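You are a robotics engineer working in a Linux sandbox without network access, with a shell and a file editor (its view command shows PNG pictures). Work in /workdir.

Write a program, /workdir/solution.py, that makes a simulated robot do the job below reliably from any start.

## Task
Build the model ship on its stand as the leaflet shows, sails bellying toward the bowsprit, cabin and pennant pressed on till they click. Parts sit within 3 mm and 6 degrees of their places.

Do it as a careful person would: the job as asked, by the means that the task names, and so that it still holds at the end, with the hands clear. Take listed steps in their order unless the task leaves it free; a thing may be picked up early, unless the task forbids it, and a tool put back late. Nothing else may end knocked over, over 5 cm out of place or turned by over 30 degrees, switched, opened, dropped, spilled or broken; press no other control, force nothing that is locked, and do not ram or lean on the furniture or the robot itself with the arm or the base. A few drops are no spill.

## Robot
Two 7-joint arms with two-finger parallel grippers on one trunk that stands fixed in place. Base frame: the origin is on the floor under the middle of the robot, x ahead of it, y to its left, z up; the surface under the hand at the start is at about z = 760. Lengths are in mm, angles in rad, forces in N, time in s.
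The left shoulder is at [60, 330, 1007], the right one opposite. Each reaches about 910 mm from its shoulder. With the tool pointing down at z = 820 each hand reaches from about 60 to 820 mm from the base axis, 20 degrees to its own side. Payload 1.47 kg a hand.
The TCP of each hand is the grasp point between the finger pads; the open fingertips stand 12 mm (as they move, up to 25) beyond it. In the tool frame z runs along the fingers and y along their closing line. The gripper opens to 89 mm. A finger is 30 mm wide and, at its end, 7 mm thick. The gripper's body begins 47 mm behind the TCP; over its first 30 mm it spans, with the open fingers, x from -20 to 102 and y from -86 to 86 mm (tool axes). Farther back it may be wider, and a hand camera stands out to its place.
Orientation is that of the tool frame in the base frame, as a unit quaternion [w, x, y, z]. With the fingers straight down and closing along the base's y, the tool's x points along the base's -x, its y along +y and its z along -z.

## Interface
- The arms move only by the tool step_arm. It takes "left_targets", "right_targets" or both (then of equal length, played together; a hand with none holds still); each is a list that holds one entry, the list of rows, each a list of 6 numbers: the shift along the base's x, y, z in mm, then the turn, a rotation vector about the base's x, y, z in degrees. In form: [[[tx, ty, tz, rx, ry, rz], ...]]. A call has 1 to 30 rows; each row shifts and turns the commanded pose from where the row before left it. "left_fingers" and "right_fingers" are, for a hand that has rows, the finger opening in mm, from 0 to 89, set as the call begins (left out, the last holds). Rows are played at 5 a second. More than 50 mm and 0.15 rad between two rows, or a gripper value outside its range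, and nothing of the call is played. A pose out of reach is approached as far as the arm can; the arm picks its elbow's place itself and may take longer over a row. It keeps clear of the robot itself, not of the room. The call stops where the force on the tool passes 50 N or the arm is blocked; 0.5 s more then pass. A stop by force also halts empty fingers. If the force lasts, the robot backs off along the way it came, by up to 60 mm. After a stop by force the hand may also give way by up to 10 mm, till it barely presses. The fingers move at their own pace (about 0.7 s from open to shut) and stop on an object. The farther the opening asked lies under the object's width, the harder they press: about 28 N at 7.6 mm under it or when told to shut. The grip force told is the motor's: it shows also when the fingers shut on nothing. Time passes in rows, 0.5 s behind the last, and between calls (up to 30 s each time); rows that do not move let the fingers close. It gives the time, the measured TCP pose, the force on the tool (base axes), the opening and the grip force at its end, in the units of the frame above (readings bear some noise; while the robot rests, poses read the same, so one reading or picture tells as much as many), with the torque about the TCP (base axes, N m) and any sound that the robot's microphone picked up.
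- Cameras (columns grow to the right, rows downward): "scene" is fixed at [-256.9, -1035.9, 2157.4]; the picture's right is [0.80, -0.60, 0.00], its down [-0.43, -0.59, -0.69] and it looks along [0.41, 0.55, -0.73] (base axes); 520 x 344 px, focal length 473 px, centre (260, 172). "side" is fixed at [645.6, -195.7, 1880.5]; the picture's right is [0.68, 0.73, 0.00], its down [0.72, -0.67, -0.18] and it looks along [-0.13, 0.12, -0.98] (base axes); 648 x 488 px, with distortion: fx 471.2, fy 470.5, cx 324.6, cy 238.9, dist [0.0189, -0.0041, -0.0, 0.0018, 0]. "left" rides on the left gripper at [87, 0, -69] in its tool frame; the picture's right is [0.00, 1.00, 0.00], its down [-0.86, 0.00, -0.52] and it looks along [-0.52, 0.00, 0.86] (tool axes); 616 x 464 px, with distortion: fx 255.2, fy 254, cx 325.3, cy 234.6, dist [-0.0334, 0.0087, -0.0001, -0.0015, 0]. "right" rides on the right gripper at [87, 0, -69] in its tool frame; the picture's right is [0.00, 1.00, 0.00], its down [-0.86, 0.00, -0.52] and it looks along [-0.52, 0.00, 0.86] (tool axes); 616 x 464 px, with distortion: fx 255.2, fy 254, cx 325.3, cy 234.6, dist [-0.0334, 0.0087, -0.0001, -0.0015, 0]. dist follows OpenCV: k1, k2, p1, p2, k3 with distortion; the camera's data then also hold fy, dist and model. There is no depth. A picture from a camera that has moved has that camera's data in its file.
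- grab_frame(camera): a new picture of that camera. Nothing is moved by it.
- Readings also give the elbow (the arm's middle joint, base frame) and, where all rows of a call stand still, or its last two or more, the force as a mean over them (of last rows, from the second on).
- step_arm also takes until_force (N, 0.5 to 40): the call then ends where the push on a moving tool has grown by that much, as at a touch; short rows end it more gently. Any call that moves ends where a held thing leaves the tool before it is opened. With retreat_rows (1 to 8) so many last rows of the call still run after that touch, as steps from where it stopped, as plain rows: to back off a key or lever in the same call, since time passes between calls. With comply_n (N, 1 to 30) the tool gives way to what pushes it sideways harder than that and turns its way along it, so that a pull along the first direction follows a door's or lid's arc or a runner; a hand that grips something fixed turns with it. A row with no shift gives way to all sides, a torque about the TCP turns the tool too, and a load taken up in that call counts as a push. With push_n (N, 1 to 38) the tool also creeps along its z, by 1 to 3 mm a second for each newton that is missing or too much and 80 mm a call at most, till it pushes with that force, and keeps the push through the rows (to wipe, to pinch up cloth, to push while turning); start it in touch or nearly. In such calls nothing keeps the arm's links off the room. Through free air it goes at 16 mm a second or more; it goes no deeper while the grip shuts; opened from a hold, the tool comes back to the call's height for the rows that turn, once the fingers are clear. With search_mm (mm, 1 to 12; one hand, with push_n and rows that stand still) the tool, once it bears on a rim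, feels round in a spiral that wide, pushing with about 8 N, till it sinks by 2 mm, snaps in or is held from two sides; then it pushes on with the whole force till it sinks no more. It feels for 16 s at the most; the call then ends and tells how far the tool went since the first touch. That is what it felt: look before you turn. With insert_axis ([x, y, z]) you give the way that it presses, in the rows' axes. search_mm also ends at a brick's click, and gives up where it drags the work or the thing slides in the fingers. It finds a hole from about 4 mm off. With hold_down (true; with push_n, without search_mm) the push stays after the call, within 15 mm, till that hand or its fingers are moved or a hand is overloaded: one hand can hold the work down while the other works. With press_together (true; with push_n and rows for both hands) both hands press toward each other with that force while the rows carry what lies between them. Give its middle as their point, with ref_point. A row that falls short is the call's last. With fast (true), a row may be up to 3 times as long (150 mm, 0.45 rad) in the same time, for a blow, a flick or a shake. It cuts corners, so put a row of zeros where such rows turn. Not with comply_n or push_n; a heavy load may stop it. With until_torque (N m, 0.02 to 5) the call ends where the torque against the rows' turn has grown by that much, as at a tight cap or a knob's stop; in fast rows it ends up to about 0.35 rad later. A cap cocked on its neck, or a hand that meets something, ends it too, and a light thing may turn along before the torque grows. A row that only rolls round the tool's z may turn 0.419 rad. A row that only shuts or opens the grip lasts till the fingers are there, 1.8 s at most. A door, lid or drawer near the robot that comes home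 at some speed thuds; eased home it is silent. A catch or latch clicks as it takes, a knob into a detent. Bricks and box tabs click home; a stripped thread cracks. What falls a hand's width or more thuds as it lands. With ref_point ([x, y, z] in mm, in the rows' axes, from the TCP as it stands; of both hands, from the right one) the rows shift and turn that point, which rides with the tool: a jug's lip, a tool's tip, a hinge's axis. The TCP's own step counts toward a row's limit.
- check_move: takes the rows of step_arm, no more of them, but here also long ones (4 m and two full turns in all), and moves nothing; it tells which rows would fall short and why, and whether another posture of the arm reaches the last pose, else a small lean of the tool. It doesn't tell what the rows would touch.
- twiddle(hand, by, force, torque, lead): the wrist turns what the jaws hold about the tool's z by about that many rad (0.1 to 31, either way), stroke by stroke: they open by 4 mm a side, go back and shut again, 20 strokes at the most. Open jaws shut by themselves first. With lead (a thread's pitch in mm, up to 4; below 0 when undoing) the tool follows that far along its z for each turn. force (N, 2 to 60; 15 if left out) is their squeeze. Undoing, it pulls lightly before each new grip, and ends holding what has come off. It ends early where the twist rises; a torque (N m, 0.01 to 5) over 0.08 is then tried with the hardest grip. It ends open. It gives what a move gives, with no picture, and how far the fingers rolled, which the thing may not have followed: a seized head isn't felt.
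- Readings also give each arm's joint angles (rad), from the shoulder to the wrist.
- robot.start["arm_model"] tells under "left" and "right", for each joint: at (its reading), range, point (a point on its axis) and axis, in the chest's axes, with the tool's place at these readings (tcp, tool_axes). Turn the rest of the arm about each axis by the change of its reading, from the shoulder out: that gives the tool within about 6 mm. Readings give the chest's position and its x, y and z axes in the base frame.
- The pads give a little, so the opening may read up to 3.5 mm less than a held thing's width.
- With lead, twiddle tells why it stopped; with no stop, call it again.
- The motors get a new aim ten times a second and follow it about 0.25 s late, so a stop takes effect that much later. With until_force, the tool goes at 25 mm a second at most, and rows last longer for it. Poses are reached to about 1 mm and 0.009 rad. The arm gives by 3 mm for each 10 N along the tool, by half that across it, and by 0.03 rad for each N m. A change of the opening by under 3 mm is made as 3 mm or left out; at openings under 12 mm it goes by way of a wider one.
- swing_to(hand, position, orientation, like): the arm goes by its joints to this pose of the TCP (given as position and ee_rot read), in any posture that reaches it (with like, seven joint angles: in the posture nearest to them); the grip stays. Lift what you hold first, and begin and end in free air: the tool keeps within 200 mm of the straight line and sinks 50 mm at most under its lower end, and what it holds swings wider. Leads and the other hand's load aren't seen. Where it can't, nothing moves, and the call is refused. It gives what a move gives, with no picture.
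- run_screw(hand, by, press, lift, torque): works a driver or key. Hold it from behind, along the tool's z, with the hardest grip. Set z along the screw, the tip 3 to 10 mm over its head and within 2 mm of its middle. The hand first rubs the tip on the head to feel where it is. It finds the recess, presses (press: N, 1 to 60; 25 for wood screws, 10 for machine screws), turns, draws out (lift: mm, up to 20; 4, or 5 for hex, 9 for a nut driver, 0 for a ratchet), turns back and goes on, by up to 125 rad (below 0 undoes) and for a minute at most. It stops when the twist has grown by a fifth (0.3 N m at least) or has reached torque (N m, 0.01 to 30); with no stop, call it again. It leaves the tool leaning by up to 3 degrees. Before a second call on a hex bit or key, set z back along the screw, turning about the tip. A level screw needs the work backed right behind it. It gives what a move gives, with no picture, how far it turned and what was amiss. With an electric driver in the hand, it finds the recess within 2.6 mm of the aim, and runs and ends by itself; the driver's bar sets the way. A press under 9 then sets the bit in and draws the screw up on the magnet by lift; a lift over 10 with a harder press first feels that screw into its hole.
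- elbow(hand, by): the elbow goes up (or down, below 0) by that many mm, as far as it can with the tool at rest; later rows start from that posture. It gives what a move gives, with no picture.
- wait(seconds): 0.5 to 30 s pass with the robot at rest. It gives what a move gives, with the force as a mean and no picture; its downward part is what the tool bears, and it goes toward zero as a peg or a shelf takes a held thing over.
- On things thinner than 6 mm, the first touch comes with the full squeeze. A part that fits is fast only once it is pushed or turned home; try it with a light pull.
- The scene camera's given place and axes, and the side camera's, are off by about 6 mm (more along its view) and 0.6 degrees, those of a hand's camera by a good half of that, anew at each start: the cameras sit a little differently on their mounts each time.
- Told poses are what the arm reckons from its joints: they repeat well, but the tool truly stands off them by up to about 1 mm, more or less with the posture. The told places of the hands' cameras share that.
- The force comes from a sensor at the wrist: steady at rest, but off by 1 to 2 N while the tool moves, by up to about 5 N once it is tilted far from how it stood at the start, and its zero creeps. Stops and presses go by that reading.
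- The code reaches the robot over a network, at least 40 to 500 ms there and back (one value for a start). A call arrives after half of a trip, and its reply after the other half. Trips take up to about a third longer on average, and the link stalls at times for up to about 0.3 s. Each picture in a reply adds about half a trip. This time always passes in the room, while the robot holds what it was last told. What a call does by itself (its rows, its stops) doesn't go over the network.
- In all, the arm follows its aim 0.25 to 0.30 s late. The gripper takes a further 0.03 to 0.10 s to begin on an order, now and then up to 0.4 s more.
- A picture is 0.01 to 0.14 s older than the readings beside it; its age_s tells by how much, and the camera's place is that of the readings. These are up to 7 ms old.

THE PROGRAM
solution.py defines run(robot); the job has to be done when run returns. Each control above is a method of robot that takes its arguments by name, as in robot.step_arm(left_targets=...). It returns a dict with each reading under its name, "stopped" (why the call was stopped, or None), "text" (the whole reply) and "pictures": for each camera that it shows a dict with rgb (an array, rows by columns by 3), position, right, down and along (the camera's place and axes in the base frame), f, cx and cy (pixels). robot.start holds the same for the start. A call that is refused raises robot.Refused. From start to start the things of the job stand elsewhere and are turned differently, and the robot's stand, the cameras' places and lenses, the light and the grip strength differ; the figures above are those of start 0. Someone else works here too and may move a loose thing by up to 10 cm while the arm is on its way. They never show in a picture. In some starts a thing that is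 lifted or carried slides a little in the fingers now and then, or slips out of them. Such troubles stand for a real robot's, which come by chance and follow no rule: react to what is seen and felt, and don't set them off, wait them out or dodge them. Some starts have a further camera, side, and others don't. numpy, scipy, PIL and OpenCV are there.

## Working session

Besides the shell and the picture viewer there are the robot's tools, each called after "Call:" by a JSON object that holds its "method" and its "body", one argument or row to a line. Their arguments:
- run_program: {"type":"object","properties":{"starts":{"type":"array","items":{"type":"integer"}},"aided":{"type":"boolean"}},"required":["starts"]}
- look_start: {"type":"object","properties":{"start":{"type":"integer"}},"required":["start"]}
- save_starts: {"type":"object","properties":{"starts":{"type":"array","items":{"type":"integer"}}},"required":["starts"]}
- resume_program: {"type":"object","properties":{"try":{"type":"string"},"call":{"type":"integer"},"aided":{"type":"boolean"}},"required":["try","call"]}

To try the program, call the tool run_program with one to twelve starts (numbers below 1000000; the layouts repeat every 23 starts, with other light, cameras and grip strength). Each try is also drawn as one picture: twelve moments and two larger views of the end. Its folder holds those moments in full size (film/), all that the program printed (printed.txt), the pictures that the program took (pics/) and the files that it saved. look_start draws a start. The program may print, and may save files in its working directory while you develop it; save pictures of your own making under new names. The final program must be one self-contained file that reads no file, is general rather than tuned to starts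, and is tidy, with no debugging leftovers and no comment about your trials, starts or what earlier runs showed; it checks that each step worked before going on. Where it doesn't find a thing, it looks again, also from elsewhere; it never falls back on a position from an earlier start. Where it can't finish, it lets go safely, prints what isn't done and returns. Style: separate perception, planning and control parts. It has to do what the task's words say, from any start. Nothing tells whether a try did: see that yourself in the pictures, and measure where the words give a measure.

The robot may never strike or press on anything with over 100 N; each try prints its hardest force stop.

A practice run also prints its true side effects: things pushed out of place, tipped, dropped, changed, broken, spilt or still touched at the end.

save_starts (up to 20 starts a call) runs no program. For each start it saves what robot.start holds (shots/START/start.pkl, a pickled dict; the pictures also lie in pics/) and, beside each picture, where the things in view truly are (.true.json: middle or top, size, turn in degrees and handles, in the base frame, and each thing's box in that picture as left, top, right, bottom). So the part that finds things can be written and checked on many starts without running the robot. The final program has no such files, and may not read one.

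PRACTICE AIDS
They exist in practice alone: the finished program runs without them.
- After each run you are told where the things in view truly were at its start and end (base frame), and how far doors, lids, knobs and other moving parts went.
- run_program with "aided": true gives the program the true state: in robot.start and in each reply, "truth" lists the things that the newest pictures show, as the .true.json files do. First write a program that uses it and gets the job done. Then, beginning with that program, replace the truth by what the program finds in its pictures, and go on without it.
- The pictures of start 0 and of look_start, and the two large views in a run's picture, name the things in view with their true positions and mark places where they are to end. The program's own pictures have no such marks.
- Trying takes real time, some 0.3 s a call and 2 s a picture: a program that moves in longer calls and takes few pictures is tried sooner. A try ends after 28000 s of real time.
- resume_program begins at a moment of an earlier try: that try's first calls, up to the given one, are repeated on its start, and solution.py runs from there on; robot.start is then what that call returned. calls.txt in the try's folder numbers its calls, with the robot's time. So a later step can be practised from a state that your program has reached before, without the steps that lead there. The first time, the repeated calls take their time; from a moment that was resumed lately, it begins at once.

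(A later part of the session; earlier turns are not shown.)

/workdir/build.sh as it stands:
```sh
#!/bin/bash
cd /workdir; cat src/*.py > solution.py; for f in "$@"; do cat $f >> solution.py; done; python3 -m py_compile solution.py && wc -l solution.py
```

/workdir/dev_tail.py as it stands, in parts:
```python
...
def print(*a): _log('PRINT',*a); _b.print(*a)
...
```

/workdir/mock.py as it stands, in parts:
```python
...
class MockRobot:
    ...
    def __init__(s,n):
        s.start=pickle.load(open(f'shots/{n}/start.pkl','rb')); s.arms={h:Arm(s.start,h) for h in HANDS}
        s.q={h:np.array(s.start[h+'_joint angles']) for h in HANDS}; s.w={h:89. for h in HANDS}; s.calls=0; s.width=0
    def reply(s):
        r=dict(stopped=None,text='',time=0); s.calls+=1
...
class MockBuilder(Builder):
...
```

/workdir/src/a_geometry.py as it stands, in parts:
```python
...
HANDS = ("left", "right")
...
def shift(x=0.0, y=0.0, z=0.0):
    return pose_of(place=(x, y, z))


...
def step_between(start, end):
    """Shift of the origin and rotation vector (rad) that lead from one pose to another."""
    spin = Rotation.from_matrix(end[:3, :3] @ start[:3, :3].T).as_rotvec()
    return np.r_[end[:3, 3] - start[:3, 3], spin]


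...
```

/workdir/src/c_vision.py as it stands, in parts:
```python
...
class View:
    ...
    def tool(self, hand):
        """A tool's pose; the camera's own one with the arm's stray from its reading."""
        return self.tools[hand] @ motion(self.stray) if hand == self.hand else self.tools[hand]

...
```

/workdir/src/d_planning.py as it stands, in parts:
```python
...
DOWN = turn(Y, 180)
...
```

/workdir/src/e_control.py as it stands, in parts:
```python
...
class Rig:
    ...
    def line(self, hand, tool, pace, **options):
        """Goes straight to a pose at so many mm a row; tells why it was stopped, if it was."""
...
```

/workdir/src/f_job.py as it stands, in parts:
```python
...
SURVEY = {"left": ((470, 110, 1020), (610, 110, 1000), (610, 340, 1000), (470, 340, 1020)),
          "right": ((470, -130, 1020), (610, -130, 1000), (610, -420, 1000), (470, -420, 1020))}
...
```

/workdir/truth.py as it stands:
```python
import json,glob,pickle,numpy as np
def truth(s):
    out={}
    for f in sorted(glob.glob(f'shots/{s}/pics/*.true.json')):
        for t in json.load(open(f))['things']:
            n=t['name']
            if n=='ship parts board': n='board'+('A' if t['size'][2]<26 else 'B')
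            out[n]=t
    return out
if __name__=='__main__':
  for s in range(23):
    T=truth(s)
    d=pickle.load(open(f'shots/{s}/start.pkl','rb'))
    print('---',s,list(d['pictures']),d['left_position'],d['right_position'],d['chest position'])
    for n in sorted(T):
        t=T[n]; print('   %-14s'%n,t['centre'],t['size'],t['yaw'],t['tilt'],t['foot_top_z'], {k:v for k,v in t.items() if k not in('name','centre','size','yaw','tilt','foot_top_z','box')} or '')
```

```bash
cd /workdir && cat src/c_vision.py src/c_vision3.py
```

```text
# ======================================================================================
# Perception
# ======================================================================================

# For each colour: a dim and a bright shade of it, and how far its two colour ratios stray.
PALETTE = {"white": ((153, 151, 151), (235, 240, 242), (0.07, 0.09)),
           "wood": ((128, 106, 71), (207, 187, 141), (0.05, 0.06)),
           "cloth": ((9, 40, 91), (18, 73, 151), (0.15, 0.07)),
           "oak": ((120, 80, 35), (200, 155, 80), (0.06, 0.10)),
           "brown": ((46, 24, 15), (103, 69, 55), (0.12, 0.13)),
           "red": ((130, 22, 16), (215, 54, 49), (0.21, 0.11)),
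           "navy": ((15, 13, 21), (42, 46, 84), (0.10, 0.19)),
           "black": ((5, 2, 1), (38, 36, 35), (0.14, 0.10)),
           "yellow": ((119, 77, 13), (223, 187, 52), (0.09, 0.24)),
           "brass": ((93, 56, 5), (175, 133, 34), (0.08, 0.21)),
           "cream": ((120, 103, 78), (215, 208, 184), (0.07, 0.09))}
COLOURS = list(PALETTE)
UNKNOWN = len(COLOURS)


def tone(rgb):
    """Brightness and two colour ratios, as logarithms, with the camera's soft highlights undone."""
    rgb = np.minimum(np.asarray(rgb, np.float32), 255)
    red, green, blue = np.moveaxis(np.log((rgb + 12) / np.sqrt(275 - rgb)), -1, 0)
    return np.stack([(red + green + blue) / 3, red - green, blue - green], -1)


DIM, BRIGHT = (tone([entry[k] for entry in PALETTE.values()]) for k in (0, 1))
RATIO_STRAY = np.array([entry[2] for entry in PALETTE.values()], np.float32)


def unlikeness(rgb, codes):
    """How many usual strays (squared) shades are off the colours with these codes."""
    off, half = tone(rgb) - (DIM + BRIGHT)[codes] / 2, (BRIGHT - DIM)[codes] / 2
    level = off[..., :1] / half[..., :1]
    ratios = (off - level.clip(-1.5, 1.5) * half)[..., 1:] / RATIO_STRAY[codes]
    return level[..., 0] ** 2 + (ratios ** 2).sum(-1)


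def colour_codes(shape):
    return np.array([COLOURS.index(piece.colour) for piece in shape.pieces])


class Camera:
    """A hand's camera, with what has been learnt about its seat and its colour cast."""

    def __init__(self, hand, picture, tool):
        self.hand, self.focal = hand, picture["f"]
        self.centre, self.size = np.array([picture["cx"], picture["cy"]]), picture["rgb"].shape[1::-1]
        lens, plain = (np.array([[self.focal, 0, picture["cx"]], [0, fy, picture["cy"]], [0, 0, 1]])
                       for fy in (picture.get("fy", self.focal), self.focal))
        self.maps = cv2.initUndistortRectifyMap(lens, np.array(picture.get("dist", [0.0] * 5)), None, plain,
                                                self.size, cv2.CV_32FC1)
        axes = Rotation.from_matrix(np.c_[picture["right"], picture["down"], picture["along"]]).as_matrix()
        self.seat = inverse(tool) @ pose_of(axes, picture["position"])
        self.error = np.zeros(6)
        self.certainty = np.diag(1 / np.array([3.0] * 3 + [0.006] * 3) ** 2)
        self.gain = np.ones(3)

    def balance(self, views):
        """Sets the colour gain so that cloth and boards get their usual colours."""
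        spots = box(np.arange(430, 760, 12), np.arange(-600, 600, 12), (TABLE,))
        shades = []
        for view in views:
            pixels = view.pixels(carry(inverse(view.eye()), spots))
            shades.append(view.sample(pixels[None, view.covers(pixels, 20)])[0])
        shades = np.vstack(shades)[:, None]
        ground = [COLOURS.index(colour) for colour in ("cloth", "wood", "white")]
        for step in (0.1, 0.03, 0.01):
            gains = self.gain * np.exp(step * box(range(-3, 4), (0,), range(-3, 4)))
            likeness = [np.log(((1 + unlikeness(shades * gain, ground) / 8) ** -4).sum(1) + 0.01).sum() for gain in gains]
            self.gain = gains[np.argmax(likeness)]


class View:
    """A picture without distortion, and where both hands were when it was taken."""

    def __init__(self, camera, rgb, tools, openings):
        self.camera, self.hand, self.tools, self.openings = camera, camera.hand, tools, openings
        self.focal, self.centre, self.size = camera.focal, camera.centre, camera.size
        self.image = cv2.remap(np.asarray(rgb, np.float32), *camera.maps, cv2.INTER_CUBIC,
                               borderMode=cv2.BORDER_REPLICATE).clip(0, 255)
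        self.stray = np.zeros(6)

    def tool(self, hand):
        """A tool's pose; the camera's own one with the arm's stray from its reading."""
        return self.tools[hand] @ motion(self.stray) if hand == self.hand else self.tools[hand]

    def eye(self):
        return self.tool(self.hand) @ self.camera.seat @ motion(self.camera.error)

    def pixels(self, points):
        """Where points of the camera's frame show."""
        return self.centre + self.focal * points[..., :2] / np.maximum(points[..., 2:], 1)

    def rays(self, pixels):
        return np.c_[(pixels - self.centre) / self.focal, np.ones(len(pixels))]

    def covers(self, pixels, margin):
        return ((pixels > margin) & (pixels < np.array(self.size) - 1 - margin)).all(-1)

    def sample(self, pixels):
        return cv2.remap(self.image, pixels.astype(np.float32), None, cv2.INTER_LINEAR,
                         borderMode=cv2.BORDER_REPLICATE)


@dataclass(eq=False)
class Body:
    """A thing at a pose: in the room, or in the tool frame of the hand that holds it."""
    shape: Shape
    pose: np.ndarray
    hand: str = None

    def seen_from(self, view):
        return inverse(view.eye()) @ (view.tool(self.hand) @ self.pose if self.hand else self.pose)


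def first_hits(view, bodies, pixels):
    """Depth, body and piece that the rays through these pixels meet first."""
    rays = view.rays(pixels)
    depth = np.full(len(rays), np.inf)
    owner, piece = np.full(len(rays), -1), np.zeros(len(rays), int)
    for index, body in enumerate(bodies):
        eye = inverse(body.seen_from(view))
        reach, hit = body.shape.cast(eye[:3, 3], rays @ eye[:3, :3].T)
        nearer = reach < depth
        depth[nearer], owner[nearer], piece[nearer] = reach[nearer], index, hit[nearer]
    return depth, owner, piece


class Outline:
    """The colour borders that a body should show in a view, and the borders found near them."""

    def __init__(self, view, body, others, spacing=3.0):
        self.view, self.body = view, body
        seen = body.seen_from(view)
        points, normals, pieces = body.shape.outline(inverse(seen)[:3, 3], spacing / view.focal)
        near = carry(seen, points)
        normals = unit((normals @ seen[:3, :3].T)[:, :2])
        pixels = view.pixels(near)
        keep = (near[:, 2] > 20) & view.covers(pixels, 4)
        points, normals, pieces, pixels, depth = (a[keep] for a in (points, normals, pieces, pixels, near[:, 2]))
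        bodies = [body] + others
        hits = first_hits(view, bodies, np.vstack([pixels + side * normals for side in (-0.3, 1.2, -2.5)]))
        depths, owners, hit_pieces = (a.reshape(3, -1) for a in hits)
        beyond, exact = np.full(len(points), UNKNOWN), np.zeros(len(points), bool)
        for index, other in enumerate(bodies):
            here = owners[1] == index
            beyond[here] = colour_codes(other.shape)[hit_pieces[1, here]]
            exact[here] = other.shape.exact[hit_pieces[1, here]] == 1
        inside = colour_codes(body.shape)[pieces]
        hidden = ((depths < depth - 3) & (owners != 0))[1:].any(0)
        keep = (owners[0] == 0) & (hit_pieces[0] == pieces) & (beyond != inside) & ~hidden
        self.points, self.normals, self.pieces, self.inside, self.beyond = (
            a[keep] for a in (points, normals, pieces, inside, np.where(exact, beyond, UNKNOWN)))
        self.targets = pixels[keep]
        self.trust = np.zeros(keep.sum())

    def match(self, span):
        """Looks across each border point, up to span pixels, for the border that suits best."""
        view = self.view
        if not len(self.points):
            return
        pixels = view.pixels(carry(self.body.seen_from(view), self.points))
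        steps = np.arange(-span - 2, span + 2.1, 0.5)
        line = pixels[:, None] + steps[:, None] * self.normals[:, None]
        along = (self.normals[:, ::-1] * (-1, 1))[:, None]
        rgb = sum(view.sample(line + side * along) for side in (-1, 0, 1)) * view.camera.gain / 3
        rise = np.linalg.norm(rgb[:, 2:] - rgb[:, :-2], axis=-1)[:, 2:-2]
        before, slope, after = rise[:, :-2], rise[:, 1:-1], rise[:, 2:]
        inner, outer = rgb[:, 1:-7], rgb[:, 7:-1]
        contrast = np.linalg.norm(inner - outer, axis=-1) / (np.linalg.norm(inner + outer, axis=-1) / 2 + 40)
        own, own_outer = (unlikeness(side, self.inside[:, None]) for side in (inner, outer))
        beyond = np.minimum(self.beyond, UNKNOWN - 1)[:, None]
        other = np.where(self.beyond[:, None] < UNKNOWN, unlikeness(outer, beyond), 0)
        suits = (1 + own / 25) ** -2 * (1 + other / 40) ** -1 / (1 + np.exp(np.clip((own - own_outer) / 3 - 1, -9, 9)))
        score = (slope > before) * (slope >= after) * suits * contrast ** 2 / (contrast ** 2 + 0.12 ** 2)
        rows = np.arange(len(score))
        best = (score * np.exp(-(steps[4:-4] / span) ** 2)).argmax(1)
        bend = np.maximum((2 * slope - before - after)[rows, best], 1e-6)
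        offset = steps[4:-4][best] + np.clip(0.25 * (after - before)[rows, best] / bend, -0.25, 0.25)
        self.targets = pixels + offset[:, None] * self.normals
        self.trust = score[rows, best]

    def misses(self):
        """How far the found borders are from the model's (pixels), the points as the camera sees them,
        and how a point's move changes its miss."""
        near = carry(self.body.seen_from(self.view), self.points)
        miss = ((self.targets - self.view.pixels(near)) * self.normals).sum(1)
        pull = np.c_[self.normals, -(self.normals * near[:, :2]).sum(1) / near[:, 2]] * self.view.focal / near[:, 2:]
        return miss, near, pull

    def agreement(self):
        """For each border point, from 0 to 1: whether the picture shows it where the model has it."""
        return np.minimum(2 * self.trust, 1) * np.exp(-(self.misses()[0] / 1.5) ** 2)


def leverage(points, pull, frame, pivot=(0, 0, 0)):
    """How the misses change with a motion in a frame, about a pivot of that frame."""
    return np.c_[pull @ frame[:3, :3], np.cross(points - carry(frame, pivot), pull) @ frame[:3, :3]]


@dataclass
class Slack:
    """How far a body may be off its believed pose: shifts (mm) and turns (degrees) about a pivot."""
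    shifts: tuple
    turns: tuple
    pivot: np.ndarray = None

    def weights(self):
        return 1 / np.r_[np.broadcast_to(self.shifts, 3), np.radians(np.broadcast_to(self.turns, 3))] ** 2


ARM_STRAY = Slack(0.5, 0.06)


def gripper(opening):
    return gripper_shape(OPEN if opening > OPEN - 1 else round(max(opening, 0) * 2) / 2)


def hands_in(view):
    return [Body(gripper(view.openings[hand]), np.eye(4), hand) for hand in HANDS]


def fit(views, movable, scenery=(), spans=(9, 6, 4, 3, 2), calibrate=False):
    """Moves bodies till their outlines lie on the borders in the views.

    movable maps each body to its slack. The arm's stray in each view is found along with them,
    and with calibrate the cameras' seats too. Gives the outlines as they end.
    """
    bodies = list(movable)
    cameras = list({view.hand: view.camera for view in views}.values()) if calibrate else []
    slot = {id(item): slice(6 * i, 6 * i + 6) for i, item in enumerate(bodies + list(views) + cameras)}
    size = 6 * len(slot)
    pivots = {body: carry(body.pose, body.shape.centre) if slack.pivot is None else slack.pivot
              for body, slack in movable.items()}
    prior, moved = np.zeros((size, size)), np.zeros(size)
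    for item, weights in ([(body, np.diag(movable[body].weights())) for body in bodies]
                          + [(view, np.diag(ARM_STRAY.weights())) for view in views]
                          + [(camera, camera.certainty) for camera in cameras]):
        prior[slot[id(item)], slot[id(item)]] = weights
    for view in views:
        view.stray = np.zeros(6)
    for span in spans:
        outlines = []
        for view in views:
            present = bodies + list(scenery) + hands_in(view)
            measured = bodies + [body for body in present[-2:] if calibrate and body.hand == view.hand]
            outlines += [Outline(view, body, [other for other in present if other is not body]) for body in measured]
        for outline in outlines:
            outline.match(span)
        for _ in range(3):
            system, goal = prior.copy(), -prior @ moved
            for outline in outlines:
                view, body = outline.view, outline.body
                miss, points, pull = outline.misses()
                rows = np.zeros((len(miss), size))
                room = inverse(view.eye())
                if body in movable:
                    frame = room @ view.tool(body.hand) if body.hand else room
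                    rows[:, slot[id(body)]] = leverage(points, pull, frame, pivots[body] + moved[slot[id(body)]][:3])
                if body.hand != view.hand:
                    rows[:, slot[id(view)]] = -leverage(points, pull, room @ view.tool(view.hand))
                if calibrate:
                    rows[:, slot[id(view.camera)]] = -leverage(points, pull, np.eye(4))
                weight = outline.trust * body.shape.exact[outline.pieces] / (1 + (miss / (0.3 * span)) ** 2) ** 2 / (0.35 * span) ** 2
                if body not in movable:
                    weight /= len(views)
                system += rows.T @ (rows * weight[:, None])
                goal += rows.T @ (miss * weight)
            step = np.linalg.solve(system, goal)
            for body in bodies:
                body.pose = motion(step[slot[id(body)]], pivots[body] + moved[slot[id(body)]][:3]) @ body.pose
            for view in views:
                view.stray = view.stray + step[slot[id(view)]]
            for camera in cameras:
                camera.error = camera.error + step[slot[id(camera)]]
            moved += step
    for camera in cameras:
        camera.certainty = np.linalg.inv(np.linalg.inv(system)[slot[id(camera)], slot[id(camera)]])
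    return outlines


def agreement(outlines):
    """The share of the outlines' points that the pictures bear out, and how many there are."""
    points = np.concatenate([outline.agreement() for outline in outlines] + [[]])
    return points.sum() / (len(points) + 5), len(points)


def calibrate_on_fingers(camera, views):
    """Finds how a camera sits on its hand from where its open fingers show."""
    unsure, trials = camera.certainty, []
    for start in itertools.product((-4, 0, 4), (-4, 0, 4), (-7, 0, 7)):
        camera.error, camera.certainty = np.r_[start, 0.0, 0.0, 0.0], unsure
        trials.append((agreement(fit(views[:2], {}, spans=(8, 5, 3), calibrate=True))[0], camera.error))
    camera.error, camera.certainty = max(trials, key=lambda trial: trial[0])[1] * (1, 1, 1, 0, 0, 0), unsure
    fit(views, {}, spans=(5, 3, 2), calibrate=True)


def seeing(views, body):
    return [view for view in views if view.covers(view.pixels(carry(body.seen_from(view), body.shape.centre)), 0)]


def identify(views, name, habit, region, known):
    """The body that shows best as this part in the views, and how well its outline agrees with them."""
    level = not any(wobble for _, wobble in habit.rests)
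    slack = Slack((6, 6, 1), (0.2, 0.2, 6)) if level else Slack(6, 10)
    best = (0.0, None, 0.0)
    for pose, _ in search(views, name, habit, region, known):
        body = Body(SHAPES[name], pose)
        share, count = agreement(fit(seeing(views, body), {body: slack}, known, spans=(6, 4, 3, 2)))
        if share * count ** 0.3 > best[0]:
            best = (share * count ** 0.3, body, share)
    return best[1:]


def ground_map(views, colour, xs, ys, height):
    """For a grid on a level plane: the best evidence of any view that it has this colour there."""
    spots = box(xs, ys, (height,))
    ground = [COLOURS.index(name) for name in (colour, "cloth", "wood", "white")]
    found = np.zeros(len(spots), bool)
    for view in views:
        points = carry(inverse(view.eye()), spots)
        pixels = view.pixels(points)
        shades = view.sample(pixels.reshape(len(xs), len(ys), 2)).reshape(-1, 1, 3) * view.camera.gain
        off = unlikeness(shades, ground)
        found |= view.covers(pixels, 5) & (points[:, 2] > 0) & (off[:, 0] <= off.min(1)) & (off[:, 0] < 25)
    return found.reshape(len(xs), len(ys))


def find_boards(views):
    """The two parts boards, the left one first."""
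    grid, shape = 5, SHAPES["board"]
    xs, ys = np.arange(250, 900, grid), np.arange(-750, 700, grid)
    wood, cloth = ground_map(views, "wood", xs, ys, BOARD), ground_map(views, "cloth", xs, ys, TABLE)
    size = (shape.half_size[:2] * 2 / grid).astype(int)
    inside, around = (cv2.boxFilter(np.float32(wood) - cloth, -1, tuple(size + rim), normalize=False,
                                    borderType=cv2.BORDER_CONSTANT) for rim in (0, 8))
    score, boards = 2 * inside - around, []
    for side in (1, -1):
        row, column = np.unravel_index(np.argmax(np.where(side * ys > 50, score, -np.inf)), score.shape)
        board = Body(shape, shift(xs[row], ys[column], TABLE) @ turn(Z, -90))
        fit(views, {board: Slack((15, 15, 0.1), (0.01, 0.01, 6))}, spans=(18, 12, 6, 3))
        boards.append(board)
    return boards


def find_leaflet(views, boards):
    """How far ahead the leaflet's foot is: where the cloth ends behind the gap between the boards."""
    x, y = np.mean([board.pose[:2, 3] for board in boards], 0)
    xs = np.arange(x + 110, x + 330, 2)
    cloth = ground_map(views, "cloth", xs, np.arange(y - 190, y + 160, 5), TABLE).mean(1) > 0.15
    return xs[np.argmax(np.convolve(~cloth, np.ones(25), "valid"))]


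def obstacle(*clouds):
    return Shape([Piece("obstacle", "white", cloud, 0) for cloud in clouds])


CHOCKS = obstacle(box((-55, 28), (8, 112), (0, 23)))
RACK = obstacle(box((-130, 90), (-12, 32), (0, 29)))
TABLE_TOP = obstacle(box((250, 1300), 1200, (TABLE - 200, TABLE)))
# The leaflet leans back from its foot; the party things stand beside and behind it.
BACKDROP = obstacle(np.vstack([box((0, 600), 1200, (TABLE,)), box((135, 600), 1200, (TABLE + 265,))]),
                    box((135, 600), 1200, (TABLE, 1800)))


class Scene:
    """What is believed about the room."""

    def __init__(self):
        self.parts, self.built, self.boards = {}, [], []
        self.fixtures = [Body(TABLE_TOP, np.eye(4))]
        self.back, self.berth = 0.0, None

    def furnish(self, views):
        self.boards = find_boards(views)
        self.back = find_leaflet(views, self.boards)
        self.fixtures += self.boards + [Body(CHOCKS, self.boards[0].pose), Body(RACK, self.boards[1].pose),
                                        Body(BACKDROP, shift(self.back))]

    def front(self):
        """How near to the robot the table is known to reach."""
        return min(carry(board.pose, board.shape.corners)[:, 0].min() for board in self.boards)

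    def others(self, *names):
        return [body for name, body in self.parts.items() if name not in names]

    def resting(self, *but):
        return [body for body in self.others(*but) if not body.hand]

    def load(self, hand):
        """The name of the part that a hand holds, if any."""
        return next((name for name, body in self.parts.items() if body.hand == hand), None)

    def seat(self, name):
        return self.parts[BASES[name]].pose @ SEATS[name]

    def riders(self, name):
        """The built parts that sit on a part, also by way of others."""
        direct = [other for other in self.built if BASES.get(other) == name]
        return direct + [rider for other in direct for rider in self.riders(other)]

    def move(self, name, pose, *but):
        """Gives a built part a new pose; those that it carries go along, and the stand with the hull."""
        change = pose @ inverse(self.parts[name].pose)
        for other in {name, *self.riders(name), *(["stand"] if name == "hull" else [])} - set(but):
            self.parts[other].pose = change @ self.parts[other].pose
```

```bash
cd /workdir && cat src/c_vision2.py; cat dv.py lib.py
```

```text
def colour_evidence(view, known, patch):
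    """For each pixel of the halved picture and each colour: how much it speaks for that colour.

    Colours count little where they spread much wider than patch (mm), and pixels that the
    hands or known things account for speak for nothing.
    """
    levels = np.arange(4, 256, 8, dtype=np.float32)
    shades = np.stack(np.meshgrid(levels, levels, levels, indexing="ij"), -1)[..., None, :]
    likeness = (1 + unlikeness(shades * view.camera.gain, np.arange(UNKNOWN)) / 8) ** -4
    ground = np.isin(COLOURS, ("wood", "cloth", "white"))
    rivals = (likeness * ground).sum(-1, keepdims=True) - likeness * ground + 0.02
    table = (likeness / (likeness + rivals)).astype(np.float32)
    half = (view.size[0] // 2, view.size[1] // 2)
    shares = table[tuple(np.moveaxis(view.image.astype(np.uint8) // 8, -1, 0))]
    shares = shares.reshape(half[1], 2, half[0], 2, -1).mean((1, 3))
    width = int(2 * patch * view.focal / max(view.eye()[2, 3] - TABLE, 100)) | 1
    evidence = shares - np.maximum(cv2.blur(shares, (width, width)), 0.25)
    filled = np.zeros((UNKNOWN + 1,) + half[::-1], np.uint8)
    for body in known + hands_in(view):
        for piece in body.shape.pieces:
            points = carry(body.seen_from(view), piece.points)
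            if points[:, 2].min() > 10:
                layer = filled[UNKNOWN if body.hand else COLOURS.index(piece.colour)]
                cv2.fillConvexPoly(layer, cv2.convexHull((view.pixels(points) / 2).astype(np.int32)), 1)
    explained = (np.moveaxis(filled[:UNKNOWN], 0, -1) * shares).max(-1) > 0.3
    evidence[explained | (filled[UNKNOWN] > 0)] = -0.05
    return evidence


class Probes:
    """Points on a shape, spread evenly over its colours, at which pictures are asked for those colours."""

    def __init__(self, shape, count=120):
        points, normals, pieces = shape.skin(shape.radius / 40)
        codes = colour_codes(shape)[pieces]
        weight = np.bincount(codes)[codes] ** -0.6 * np.maximum(shape.exact[pieces], 0.3)
        chosen = np.random.default_rng(0).choice(len(points), count, replace=False, p=weight / weight.sum())
        self.points, self.normals, self.codes = points[chosen], normals[chosen], codes[chosen]
        self.ways = unit(np.array([way for way in itertools.product((-1, 0, 1), repeat=3) if any(way)], float))
        self.shown = np.array([shape.cast(shape.centre + 400 * way, self.points - shape.centre - 400 * way)[0] > 0.995
                               for way in self.ways]) & (self.ways @ self.normals.T > 0.15)

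    def score(self, axes, places, views, maps, count):
        total, seen = np.zeros(len(axes)), np.zeros(len(axes))
        points, codes = self.points[:count].T.astype(np.float32), self.codes[:count]
        for view, evidence in zip(views, maps):
            room = inverse(view.eye())
            turned, origins = room[:3, :3] @ axes, carry(room, places)
            here = np.flatnonzero((origins[:, 2] > 30) & view.covers(view.pixels(origins), -100))
            turned, origins = turned[here].astype(np.float32), origins[here].astype(np.float32)
            near = (turned.reshape(-1, 3) @ points).reshape(len(here), 3, count) + origins[..., None]
            scale = np.float32(view.focal / 2) / np.maximum(near[:, 2], 1)
            column, row = ((near[:, k] * scale + np.float32(view.centre[k] / 2 + 0.25)).astype(np.int32) for k in (0, 1))
            height, width = evidence.shape[:2]
            shown = self.shown[(-np.einsum("nij,ni->nj", turned, origins) @ self.ways.T).argmax(1), :count]
            inside = (column >= 0) & (column < width) & (row >= 0) & (row < height)
            found = evidence[row.clip(0, height - 1), column.clip(0, width - 1), codes]
            total[here] += (found * (shown & inside)).sum(1) / (shown.sum(1) + 0.1 * count)
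            seen[here] += (shown & inside).sum(1) / (shown.sum(1) + 1)
        return total / (seen + 0.7)


def random_attitudes(random, count, rest, wobble):
    """Orientations near a resting one, at any heading; wobble is how far they stray (degrees)."""
    spin = Rotation.from_rotvec(np.outer(random.uniform(-np.pi, np.pi, count), Z))
    stray = Rotation.from_rotvec(random.normal(size=(count, 3)) * np.radians(wobble) * (1, 1, 0))
    return (spin * stray).as_matrix() @ rest[:3, :3]


def distinct(axes, places, scores, count, apart=10.0):
    """The indices of the best poses that differ from each other."""
    chosen = []
    for index in np.argsort(-scores)[:600]:
        same = ((np.linalg.norm(places[chosen] - places[index], axis=1) < apart)
                & ((axes[chosen] * axes[index]).sum((1, 2)) > 2.8))
        if not same.any() and len(chosen) < count:
            chosen.append(index)
    return chosen


@dataclass
class Habit:
    """How a thing tends to lie about: its telling colours, the size of their patches, its resting
    attitudes, each with its wobble (degrees), and the heights of its lowest point."""
    colours: tuple
    patch: float
    rests: list
    heights: tuple = (TABLE - 1, BOARD + 3)


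def within(points, region, margin=0.0):
    return ((points[..., :2] > np.subtract(region[0], margin)) & (points[..., :2] < np.add(region[1], margin))).all(-1)


def search(views, name, habit, region, known=(), tries=120000, count=8):
    """The poses at which a thing's colours suit the views best; region is two corners about its middle."""
    shape, random = SHAPES[name], np.random.default_rng(1)
    probes = Probes(shape)
    sharp = [colour_evidence(view, list(known), habit.patch) for view in views]
    soft = [cv2.GaussianBlur(cv2.dilate(evidence, np.ones((3, 3))), (0, 0), 1) for evidence in sharp]
    rim = shape.corners[ConvexHull(shape.corners).vertices]
    all_axes, all_places = [np.zeros((0, 3, 3))], [np.zeros((0, 3))]
    share = tries // (len(views) * len(habit.colours) * len(habit.rests))
    for (view, evidence), colour in itertools.product(zip(views, sharp), habit.colours):
        eye, code = view.eye(), COLOURS.index(colour)
        rows, columns = np.nonzero(evidence[..., code] > 0.2)
        rays = view.rays(2.0 * np.c_[columns, rows] + 0.5) @ eye[:3, :3].T
        down = rays[:, 2] < -0.2
        ground = eye[:3, 3] + rays[down] * (BOARD + 20 - eye[2, 3]) / rays[down, 2:]
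        rays = rays[down][within(ground, region, shape.radius)]
        for rest, wobble in habit.rests if len(rays) else ():
            axes = random_attitudes(random, share, rest, wobble)
            arm = np.einsum("nij,nj->ni", axes, random.choice(probes.points[probes.codes == code], share))
            height = random.uniform(*habit.heights, share) - (axes[:, 2] @ rim.T).min(1) + arm[:, 2]
            ray = random.choice(rays, share)
            all_axes.append(axes)
            all_places.append(eye[:3, 3] + ray * ((height - eye[2, 3]) / ray[:, 2])[:, None] - arm)
    axes, places = np.vstack(all_axes), np.vstack(all_places)
    allowed = within(places + axes @ shape.centre, region)
    if not allowed.any():
        return []
    axes, places = axes[allowed], places[allowed]
    chosen = distinct(axes, places + axes @ shape.centre, probes.score(axes, places, views, soft, 50), 40)
    axes, places = axes[chosen], places[chosen]
    tilt = min(1.0, max(wobble for _, wobble in habit.rests) / 5)
    for size in (6, 5, 4, 3, 3, 2.5, 2, 1.5, 1.5, 1):
        jitter = random.normal(size=(len(axes), 60, 6)) * size * random.uniform(0, 1, (len(axes), 60, 1))
        jitter[:, 0] = 0
        spin = jitter[..., 3:] * (tilt, tilt, 1) / np.minimum(shape.radius, 40)
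        new_axes = Rotation.from_rotvec(spin.reshape(-1, 3)).as_matrix() @ np.repeat(axes, 60, 0)
        middles = (places + axes @ shape.centre)[:, None] + jitter[..., :3]
        new_places = middles.reshape(-1, 3) - new_axes @ shape.centre
        lowest = new_places[:, 2] + (new_axes[:, 2] @ rim.T).min(1)
        new_places[:, 2] += lowest.clip(*habit.heights) - lowest
        scores = probes.score(new_axes, new_places, views, soft if size > 3 else sharp, len(probes.points))
        best = scores.reshape(-1, 60).argmax(1) + 60 * np.arange(len(axes))
        axes, places, scores = new_axes[best], new_places[best], scores[best]
    middles = places + axes @ shape.centre
    return [(pose_of(axes[i], places[i]), scores[i])
            for i in distinct(axes, middles, scores, count) if within(middles[i], region, 10)]


UPRIGHT = np.eye(4)
SAILS_DOWN = turn(Y, 90) @ turn(Z, -BRACE)
ON_ITS_SIDE = [(turn(Y, 90) @ turn(Z, spin), 12) for spin in (-90, 90, 180)]
HABITS = {"stand": Habit(("brass",), 150, [(UPRIGHT, 0)], (TABLE, TABLE)),
          "hull": Habit(("oak",), 100, [(UPRIGHT, 0)], (BOARD, BOARD)),
          "cabin": Habit(("oak", "navy"), 50, [(UPRIGHT, 6)]),
          "bowsprit": Habit(("red",), 25, [(UPRIGHT, 4)]),
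          "pennant": Habit(("yellow", "red"), 20, [(UPRIGHT, 0), (UPRIGHT, 4)] + ON_ITS_SIDE),
          **{name: Habit(("brown",), 20, [(SAILS_DOWN, 12)], (TABLE - 6, BOARD + 20)) for name in MAST_HOLES}}
"viewing dev runs"
from lib import *
import glob
def devrun(r,s=None):
    f=glob.glob(f'/workdir/runs/{r}_start{"*" if s is None else s}/dev.pkl')[0]; return pickle.load(open(f,'rb'))
def getview(D,i,cams=None):
    v=D['views'][i]; p=cv2.imdecode(v['png'],1)[:,:,::-1].copy(); h=v['hand']; st=D['start']; c=Camera(h,st['pictures'][h],pose_of(Rotation.from_quat(np.roll(st[h+'_ee_rot'],-1)).as_matrix(),st[h+'_position']))
    if cams is None:
        L=[f['cams'] for f in D['fits'] if f['call']>=v['call']] or [f['cams'] for f in D['fits']][-1:]
        cams=L[0] if L else None
    if cams: c.error,c.gain,c.certainty=cams[v['hand']]
    V=View(c,p,v['tools'],v['openings']); V.index=i; return V
def bodies(d): return {n:Body(SHAPES[n],P,h) for n,(P,h) in d.items()}
def fitpics(D,k,names=None,size=(400,330),which=None):
    F=D['fits'][k]; B=bodies({**F['before'],**F['after']}); names=names or list(F['after']); ims=[]
    for j,(i,st) in enumerate(zip(F['views'],F['strays'])):
        if which is not None and j not in which and j-len(F['views']) not in which: continue
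        v=getview(D,i,F['cams']); v.stray=st
        ims.append(overlay(v,[B[n] for n in names],size=size,scenery=[b for n,b in B.items() if n not in names],txt='f%d v%d'%(k,i)))
    return ims
def raw(D,i,box=None,z=1):
    im=cv2.imdecode(D['views'][i]['png'],1)[::-1,::-1,::-1]
    if box: im=im[box[1]:box[3],box[0]:box[2]]
    im=cv2.resize(np.ascontiguousarray(im),None,fx=z,fy=z,interpolation=cv2.INTER_CUBIC); im=(255*(im/255.)**0.8).astype(np.uint8); cv2.putText(im,'v%d'%i,(4,18),0,0.55,(0,255,255),2); return im
import glob as _g, os as _os
for _f in sorted(_g.glob('/workdir/src/*.py')): exec(compile(open(_f).read(),_f,'exec'))
import pickle,time
from vw import tile
np.set_printoptions(precision=2,suppress=True,linewidth=170)
def qpose(p): return pose_of(p[1],p[0])
def mkviews(S,cams=None):
    cams=cams or {h:Camera(h,s,qpose(s[h+'_pose'])) for s in S[::-1] for h in [s['cam']]}
    V=[View(cams[s['cam']],s['rgb'],{h:qpose(s[h+'_pose']) for h in HANDS},{h:s[h+'_w'] for h in HANDS}) for s in S]
    return V,cams
def overlay(view,bodies,z=3,box=None,scenery=(),outl=None,txt=None,size=None,draw=True,gamma=0.8,hands=False):
    present=list(bodies)+list(scenery)+hands_in(view)
    if hands: bodies=list(bodies)+[b for b in present[-2:] if b.hand==view.hand]
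    O=[Outline(view,b,[o for o in present if o is not b],spacing=2.0) for b in bodies]
    for o in O: o.match(2)
    if box is None:
        px=np.vstack([view.pixels(carry(b.seen_from(view),b.shape.corners)) for b in bodies[:1]]); px=np.clip(px,0,view.size)
        box=np.r_[px.min(0)-8,px.max(0)+8]
    x0,y0,x1,y1=box
    if size:
        z=min(size[0]/(x1-x0),size[1]/(y1-y0)); cx,cy=(x0+x1)/2,(y0+y1)/2; x0,x1=cx-size[0]/z/2,cx+size[0]/z/2; y0,y1=cy-size[1]/z/2,cy+size[1]/z/2
    M=np.array([[-z,0,z*x1],[0,-z,z*y1]],float)
    im=cv2.warpAffine(view.image,M,(int(round((x1-x0)*z)),int(round((y1-y0)*z))),flags=cv2.INTER_CUBIC)
    im=(255*(im.clip(0,255)/255)**gamma).astype(np.uint8)
    if draw:
      for o in O:
        if not len(o.points): continue
        px=view.pixels(carry(o.body.seen_from(view),o.points)); q=px@M[:,:2].T+M[:,2]
        for p,a in zip(q,o.agreement()): cv2.circle(im,(int(p[0]*8),int(p[1]*8)),8,(0,255,0) if a>0.4 else (255,0,255),-1,cv2.LINE_AA,3)
    if txt is not None: cv2.putText(im,str(txt),(4,18),0,0.55,(0,255,255),2)
    return im
def tpose(t,name):
    "upright pose from truth"
    sh=SHAPES[name]; return shift(*t['centre'])@turn(Z,t['yaw'])@shift(*-sh.centre)
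TN={'stand':'ship stand','hull':'ship hull','cabin':'stern cabin','bowsprit':'bowsprit','pennant':'pennant cap','tall mast':'tall mast','middle mast':'middle mast','short mast':'short mast'}
def quality(O,body=None):
    a=np.concatenate([o.agreement() for o in O if body is None or o.body is body]+[[]]); return (round(a.mean(),2) if len(a) else 0),len(a)
```

```bash
cd /workdir && export OMP_NUM_THREADS=1 OPENBLAS_NUM_THREADS=1 && cat > t11.py <<'E'
from mock import *
r=MockRobot(0); b=MockBuilder(r)
for h in HANDS:
    T=shift(*SURVEY[h][-1])@DOWN
    print(b.rig.aims[h]); b.rig.line(h,T,45); print(step_between(b.rig.tool(h),T), step_between(b.rig.aims[h],T), r.q[h], r.arms[h].low, r.arms[h].high)
E
python3 t11.py
```

```text
[[  -1.     0.    -0.   434.6]
 [   0.     1.    -0.   157.2]
 [   0.    -0.    -1.  1034. ]
 [   0.     0.     0.     1. ]]
[-0.13 -0.19 -0.18 -0.   -0.   -0.1 ] [ 0.  0.  0. -0.  0. -0.] [ 0.59 -0.27 -0.55  2.12 -0.15  1.25 -2.93] [-2.93 -1.9  -2.93  0.55 -2.93 -1.54 -2.93] [2.93 1.94 2.93 2.6  2.93 2.99 2.93]
[[  -1.     0.     0.   413.6]
 [   0.     1.    -0.  -208.4]
 [  -0.     0.    -1.  1057.4]
 [   0.     0.     0.     1. ]]
[-0.34  0.5  -0.07 -0.    0.    0.  ] [-0.  0.  0.  0.  0.  0.] [ 1.27 -0.71 -1.14  2.05 -0.64  1.46 -2.82] [-2.93 -1.9  -2.93  0.55 -2.93 -1.54 -2.93] [2.93 1.94 2.93 2.6  2.93 2.99 2.93]
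```

```bash
cd /workdir && export OMP_NUM_THREADS=1 OPENBLAS_NUM_THREADS=1 && python3 - <<'E'
s=open('mock.py').read()
s=s.replace("s.calls=0; s.width=0","s.calls=0; s.width=0\n        for a in s.arms.values(): a.low[6]=-3.3; a.high[6]=3.3")
open('mock.py','w').write(s)
E
time python3 mock.py 7 3
```

```text
7 berth [568. -92.] st:R0.5 hu:L0.0/0.1g3 ca:L0.2/0.2g3 bo:R0.9/0.8g3 ta:L1.2 >:R0.0@481,-466,923/0.0g3 sh:R0.9 >:L0.2@585,247,888/0.2g3 mi:R0.1 >:L0.5@579,263,892/0.5g2 pe:R1.3/0.5g3 calls 252 51s
3 berth [499.  59.] st:L0.5 hu:L0.1/0.0g3 ca:L1.4/0.2g3 bo:R0.9/0.8g3 ta:L0.2 >:R0.1@442,-347,977/0.1g3 sh:L0.7 >:R0.3@490,-320,933/0.3g3 mi:R1.0 >:L0.1@456,-213,920/0.1g2 pe:L1.7/0.5g3 calls 254 72s
real	1m12.886s
user	2m2.760s
sys	0m0.184s
```

```bash
cd /workdir && ./build.sh dev_tail.py && wc -l solution.py
```

```text
1924 solution.py
1924 solution.py
```

Call:
{"method": "run_program", "body": {
  "starts": [7,3],
  "aided": true
}}

```text
start 7: the program ran to its end; ended at 950 s after 554 calls; force stops 0; side effects: none; picture: runs/013_start7/film.png
truly, at the start (base frame, mm): ship stand middle [561.0, -98.0, 784.0], turned -79.0 degrees; ship hull middle [625.0, 210.0, 796.0], turned -90.0 degrees; short mast middle [493.0, -454.0, 779.0], turned 143.0 degrees; tall mast middle [459.0, -336.0, 777.0], turned 58.0 degrees; middle mast middle [563.0, -664.0, 771.0], turned 23.0 degrees; bowsprit middle [456.0, 95.0, 799.0], turned 67.0 degrees; stern cabin middle [486.0, 372.0, 779.0], turned 160.0 degrees; pennant cap middle [529.0, 201.0, 789.0], turned 76.0 degrees; ship parts board middle [555.0, -450.0, 774.0], turned -93.0 degrees; ship parts board middle [565.0, 205.0, 771.0], turned -90.0 degrees; striped menu card middle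 [777.0, -554.0, 799.0], turned -121.0 degrees
truly, at the end (base frame, mm): ship stand middle [569.0, -93.0, 784.0], turned -90.0 degrees; ship hull middle [569.0, -92.0, 823.0], turned -90.0 degrees; short mast middle [565.0, -52.0, 888.0], turned -90.0 degrees; tall mast middle [566.0, -103.0, 928.0], turned -85.0 degrees; middle mast middle [502.0, -205.0, 778.0], turned -98.0 degrees; bowsprit middle [569.0, -214.0, 868.0], turned -90.0 degrees; stern cabin middle [569.0, 2.0, 853.0], turned -88.0 degrees; pennant cap middle [567.0, -105.0, 1043.0], turned -99.0 degrees; side plate middle [530.0, 640.0, 770.0], turned -90.0 degrees; ship parts board middle [555.0, -450.0, 774.0], turned -93.0 degrees
hull short -0.2
hull sits [ 0.3 -0.2 -1.1 -0.2  0.1 -0.2]
cabin short -0.4
click True
cabin sits [ 0.2 -0.4 -0.2 -0.5  0.3  1.9]
bowsprit short 0.8
bowsprit sits [-0.6  0.8 -0.2 -0.1  0.2 -0.1]
tall mast short 0.9
tall mast sits [ 0.6 -0.2  0.8 -0.1 -0.2 -0.1]
short mast short -0.2
short mast sits [ 0.2  0.2 -0.4 -0.   0.1  0. ]
middle mast short 16.6
middle mast sits [-1.1 -1.3 14.6 -1.3 -1.  -2.3]
pennant short 6.7
click True
pennant sits [  0.1   0.2  -0.9   0.6  -0.3 -10.1]

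start 3: the program ran to its end; ended at 297 s after 198 calls; force stops 0; side effects: none; picture: runs/013_start3/film.png
truly, at the start (base frame, mm): ship stand middle [503.0, 79.0, 784.0], turned 27.0 degrees; ship hull middle [525.0, 360.0, 796.0], turned -90.0 degrees; short mast middle [426.0, -142.0, 777.0], turned 5.0 degrees; tall mast middle [373.0, -253.0, 780.0], turned -68.0 degrees; middle mast middle [406.0, -344.0, 784.0], turned -42.0 degrees; bowsprit middle [428.0, 205.0, 799.0], turned 15.0 degrees; stern cabin middle [358.0, 429.0, 782.0], turned -164.0 degrees; pennant cap middle [472.0, 274.0, 789.0], turned 90.0 degrees; ship parts board middle [463.0, -297.0, 774.0], turned -88.0 degrees; ship parts board middle [465.0, 355.0, 771.0], turned -90.0 degrees
truly, at the end (base frame, mm): ship stand middle [499.0, 58.0, 784.0], turned -90.0 degrees; ship hull middle [498.0, 58.0, 823.0], turned -90.0 degrees; short mast middle [426.0, -142.0, 777.0], turned 5.0 degrees; tall mast middle [373.0, -253.0, 780.0], turned -68.0 degrees; middle mast middle [406.0, -344.0, 784.0], turned -42.0 degrees; bowsprit middle [428.0, 205.0, 799.0], turned 15.0 degrees; stern cabin middle [499.0, 152.0, 853.0], turned 90.0 degrees; pennant cap middle [472.0, 274.0, 789.0], turned 90.0 degrees; leaflet middle [730.0, 30.0, 893.0], turned -90.0 degrees; ship parts board middle [465.0, 355.0, 771.0], turned -90.0 degrees; striped menu card middle [694.0, 406.0, 802.0], turned -55.0 degrees; side plate middle [430.0, -690.0, 770.0], turned -90.0 degrees; wrapped sailboat biscuit middle [786.0, 403.0, 831.0], turned -54.0 degrees; wrapped lifebuoy biscuit middle [853.0, 306.0, 831.0], turned -54.0 degrees; wrapped lifebuoy biscuit middle [787.0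, 403.0, 813.0], turned -53.0 degrees; wrapped lifebuoy biscuit middle [694.0, -537.0, 831.0], turned -119.0 degrees
hull short 0.0
hull sits [ 0.1 -0.6 -2.5  0.6 -0.  -0.1]
cabin short 0.5
click True
cabin sits [ 0.5 -0.1  0.2 -0.7 -0.1  0.4]
Traceback (most recent call last):
  File "solution.py", line 1920, in run
    try: _run(robot)
         ~~~~^^^^^^^
  File "solution.py", line 1858, in run
    Builder(robot).build()
    ~~~~~~~~~~~~~~~~~~~~^^
  File "solution.py", line 1852, in build
    self.put_on(name, self.bring(name, self.scene.seat(name)))
                      ~~~~~~~~~~^^^^^^^^^^^^^^^^^^^^^^^^^^^^^
  File "solution.py", line 1909, in g
    try: return f(self,*a,**k)
                ~^^^^^^^^^^^^^
  File "solution.py", line 1765, in bring
    raise Setback("no way to pick")
<run_path>.Setback: no way to pick
```

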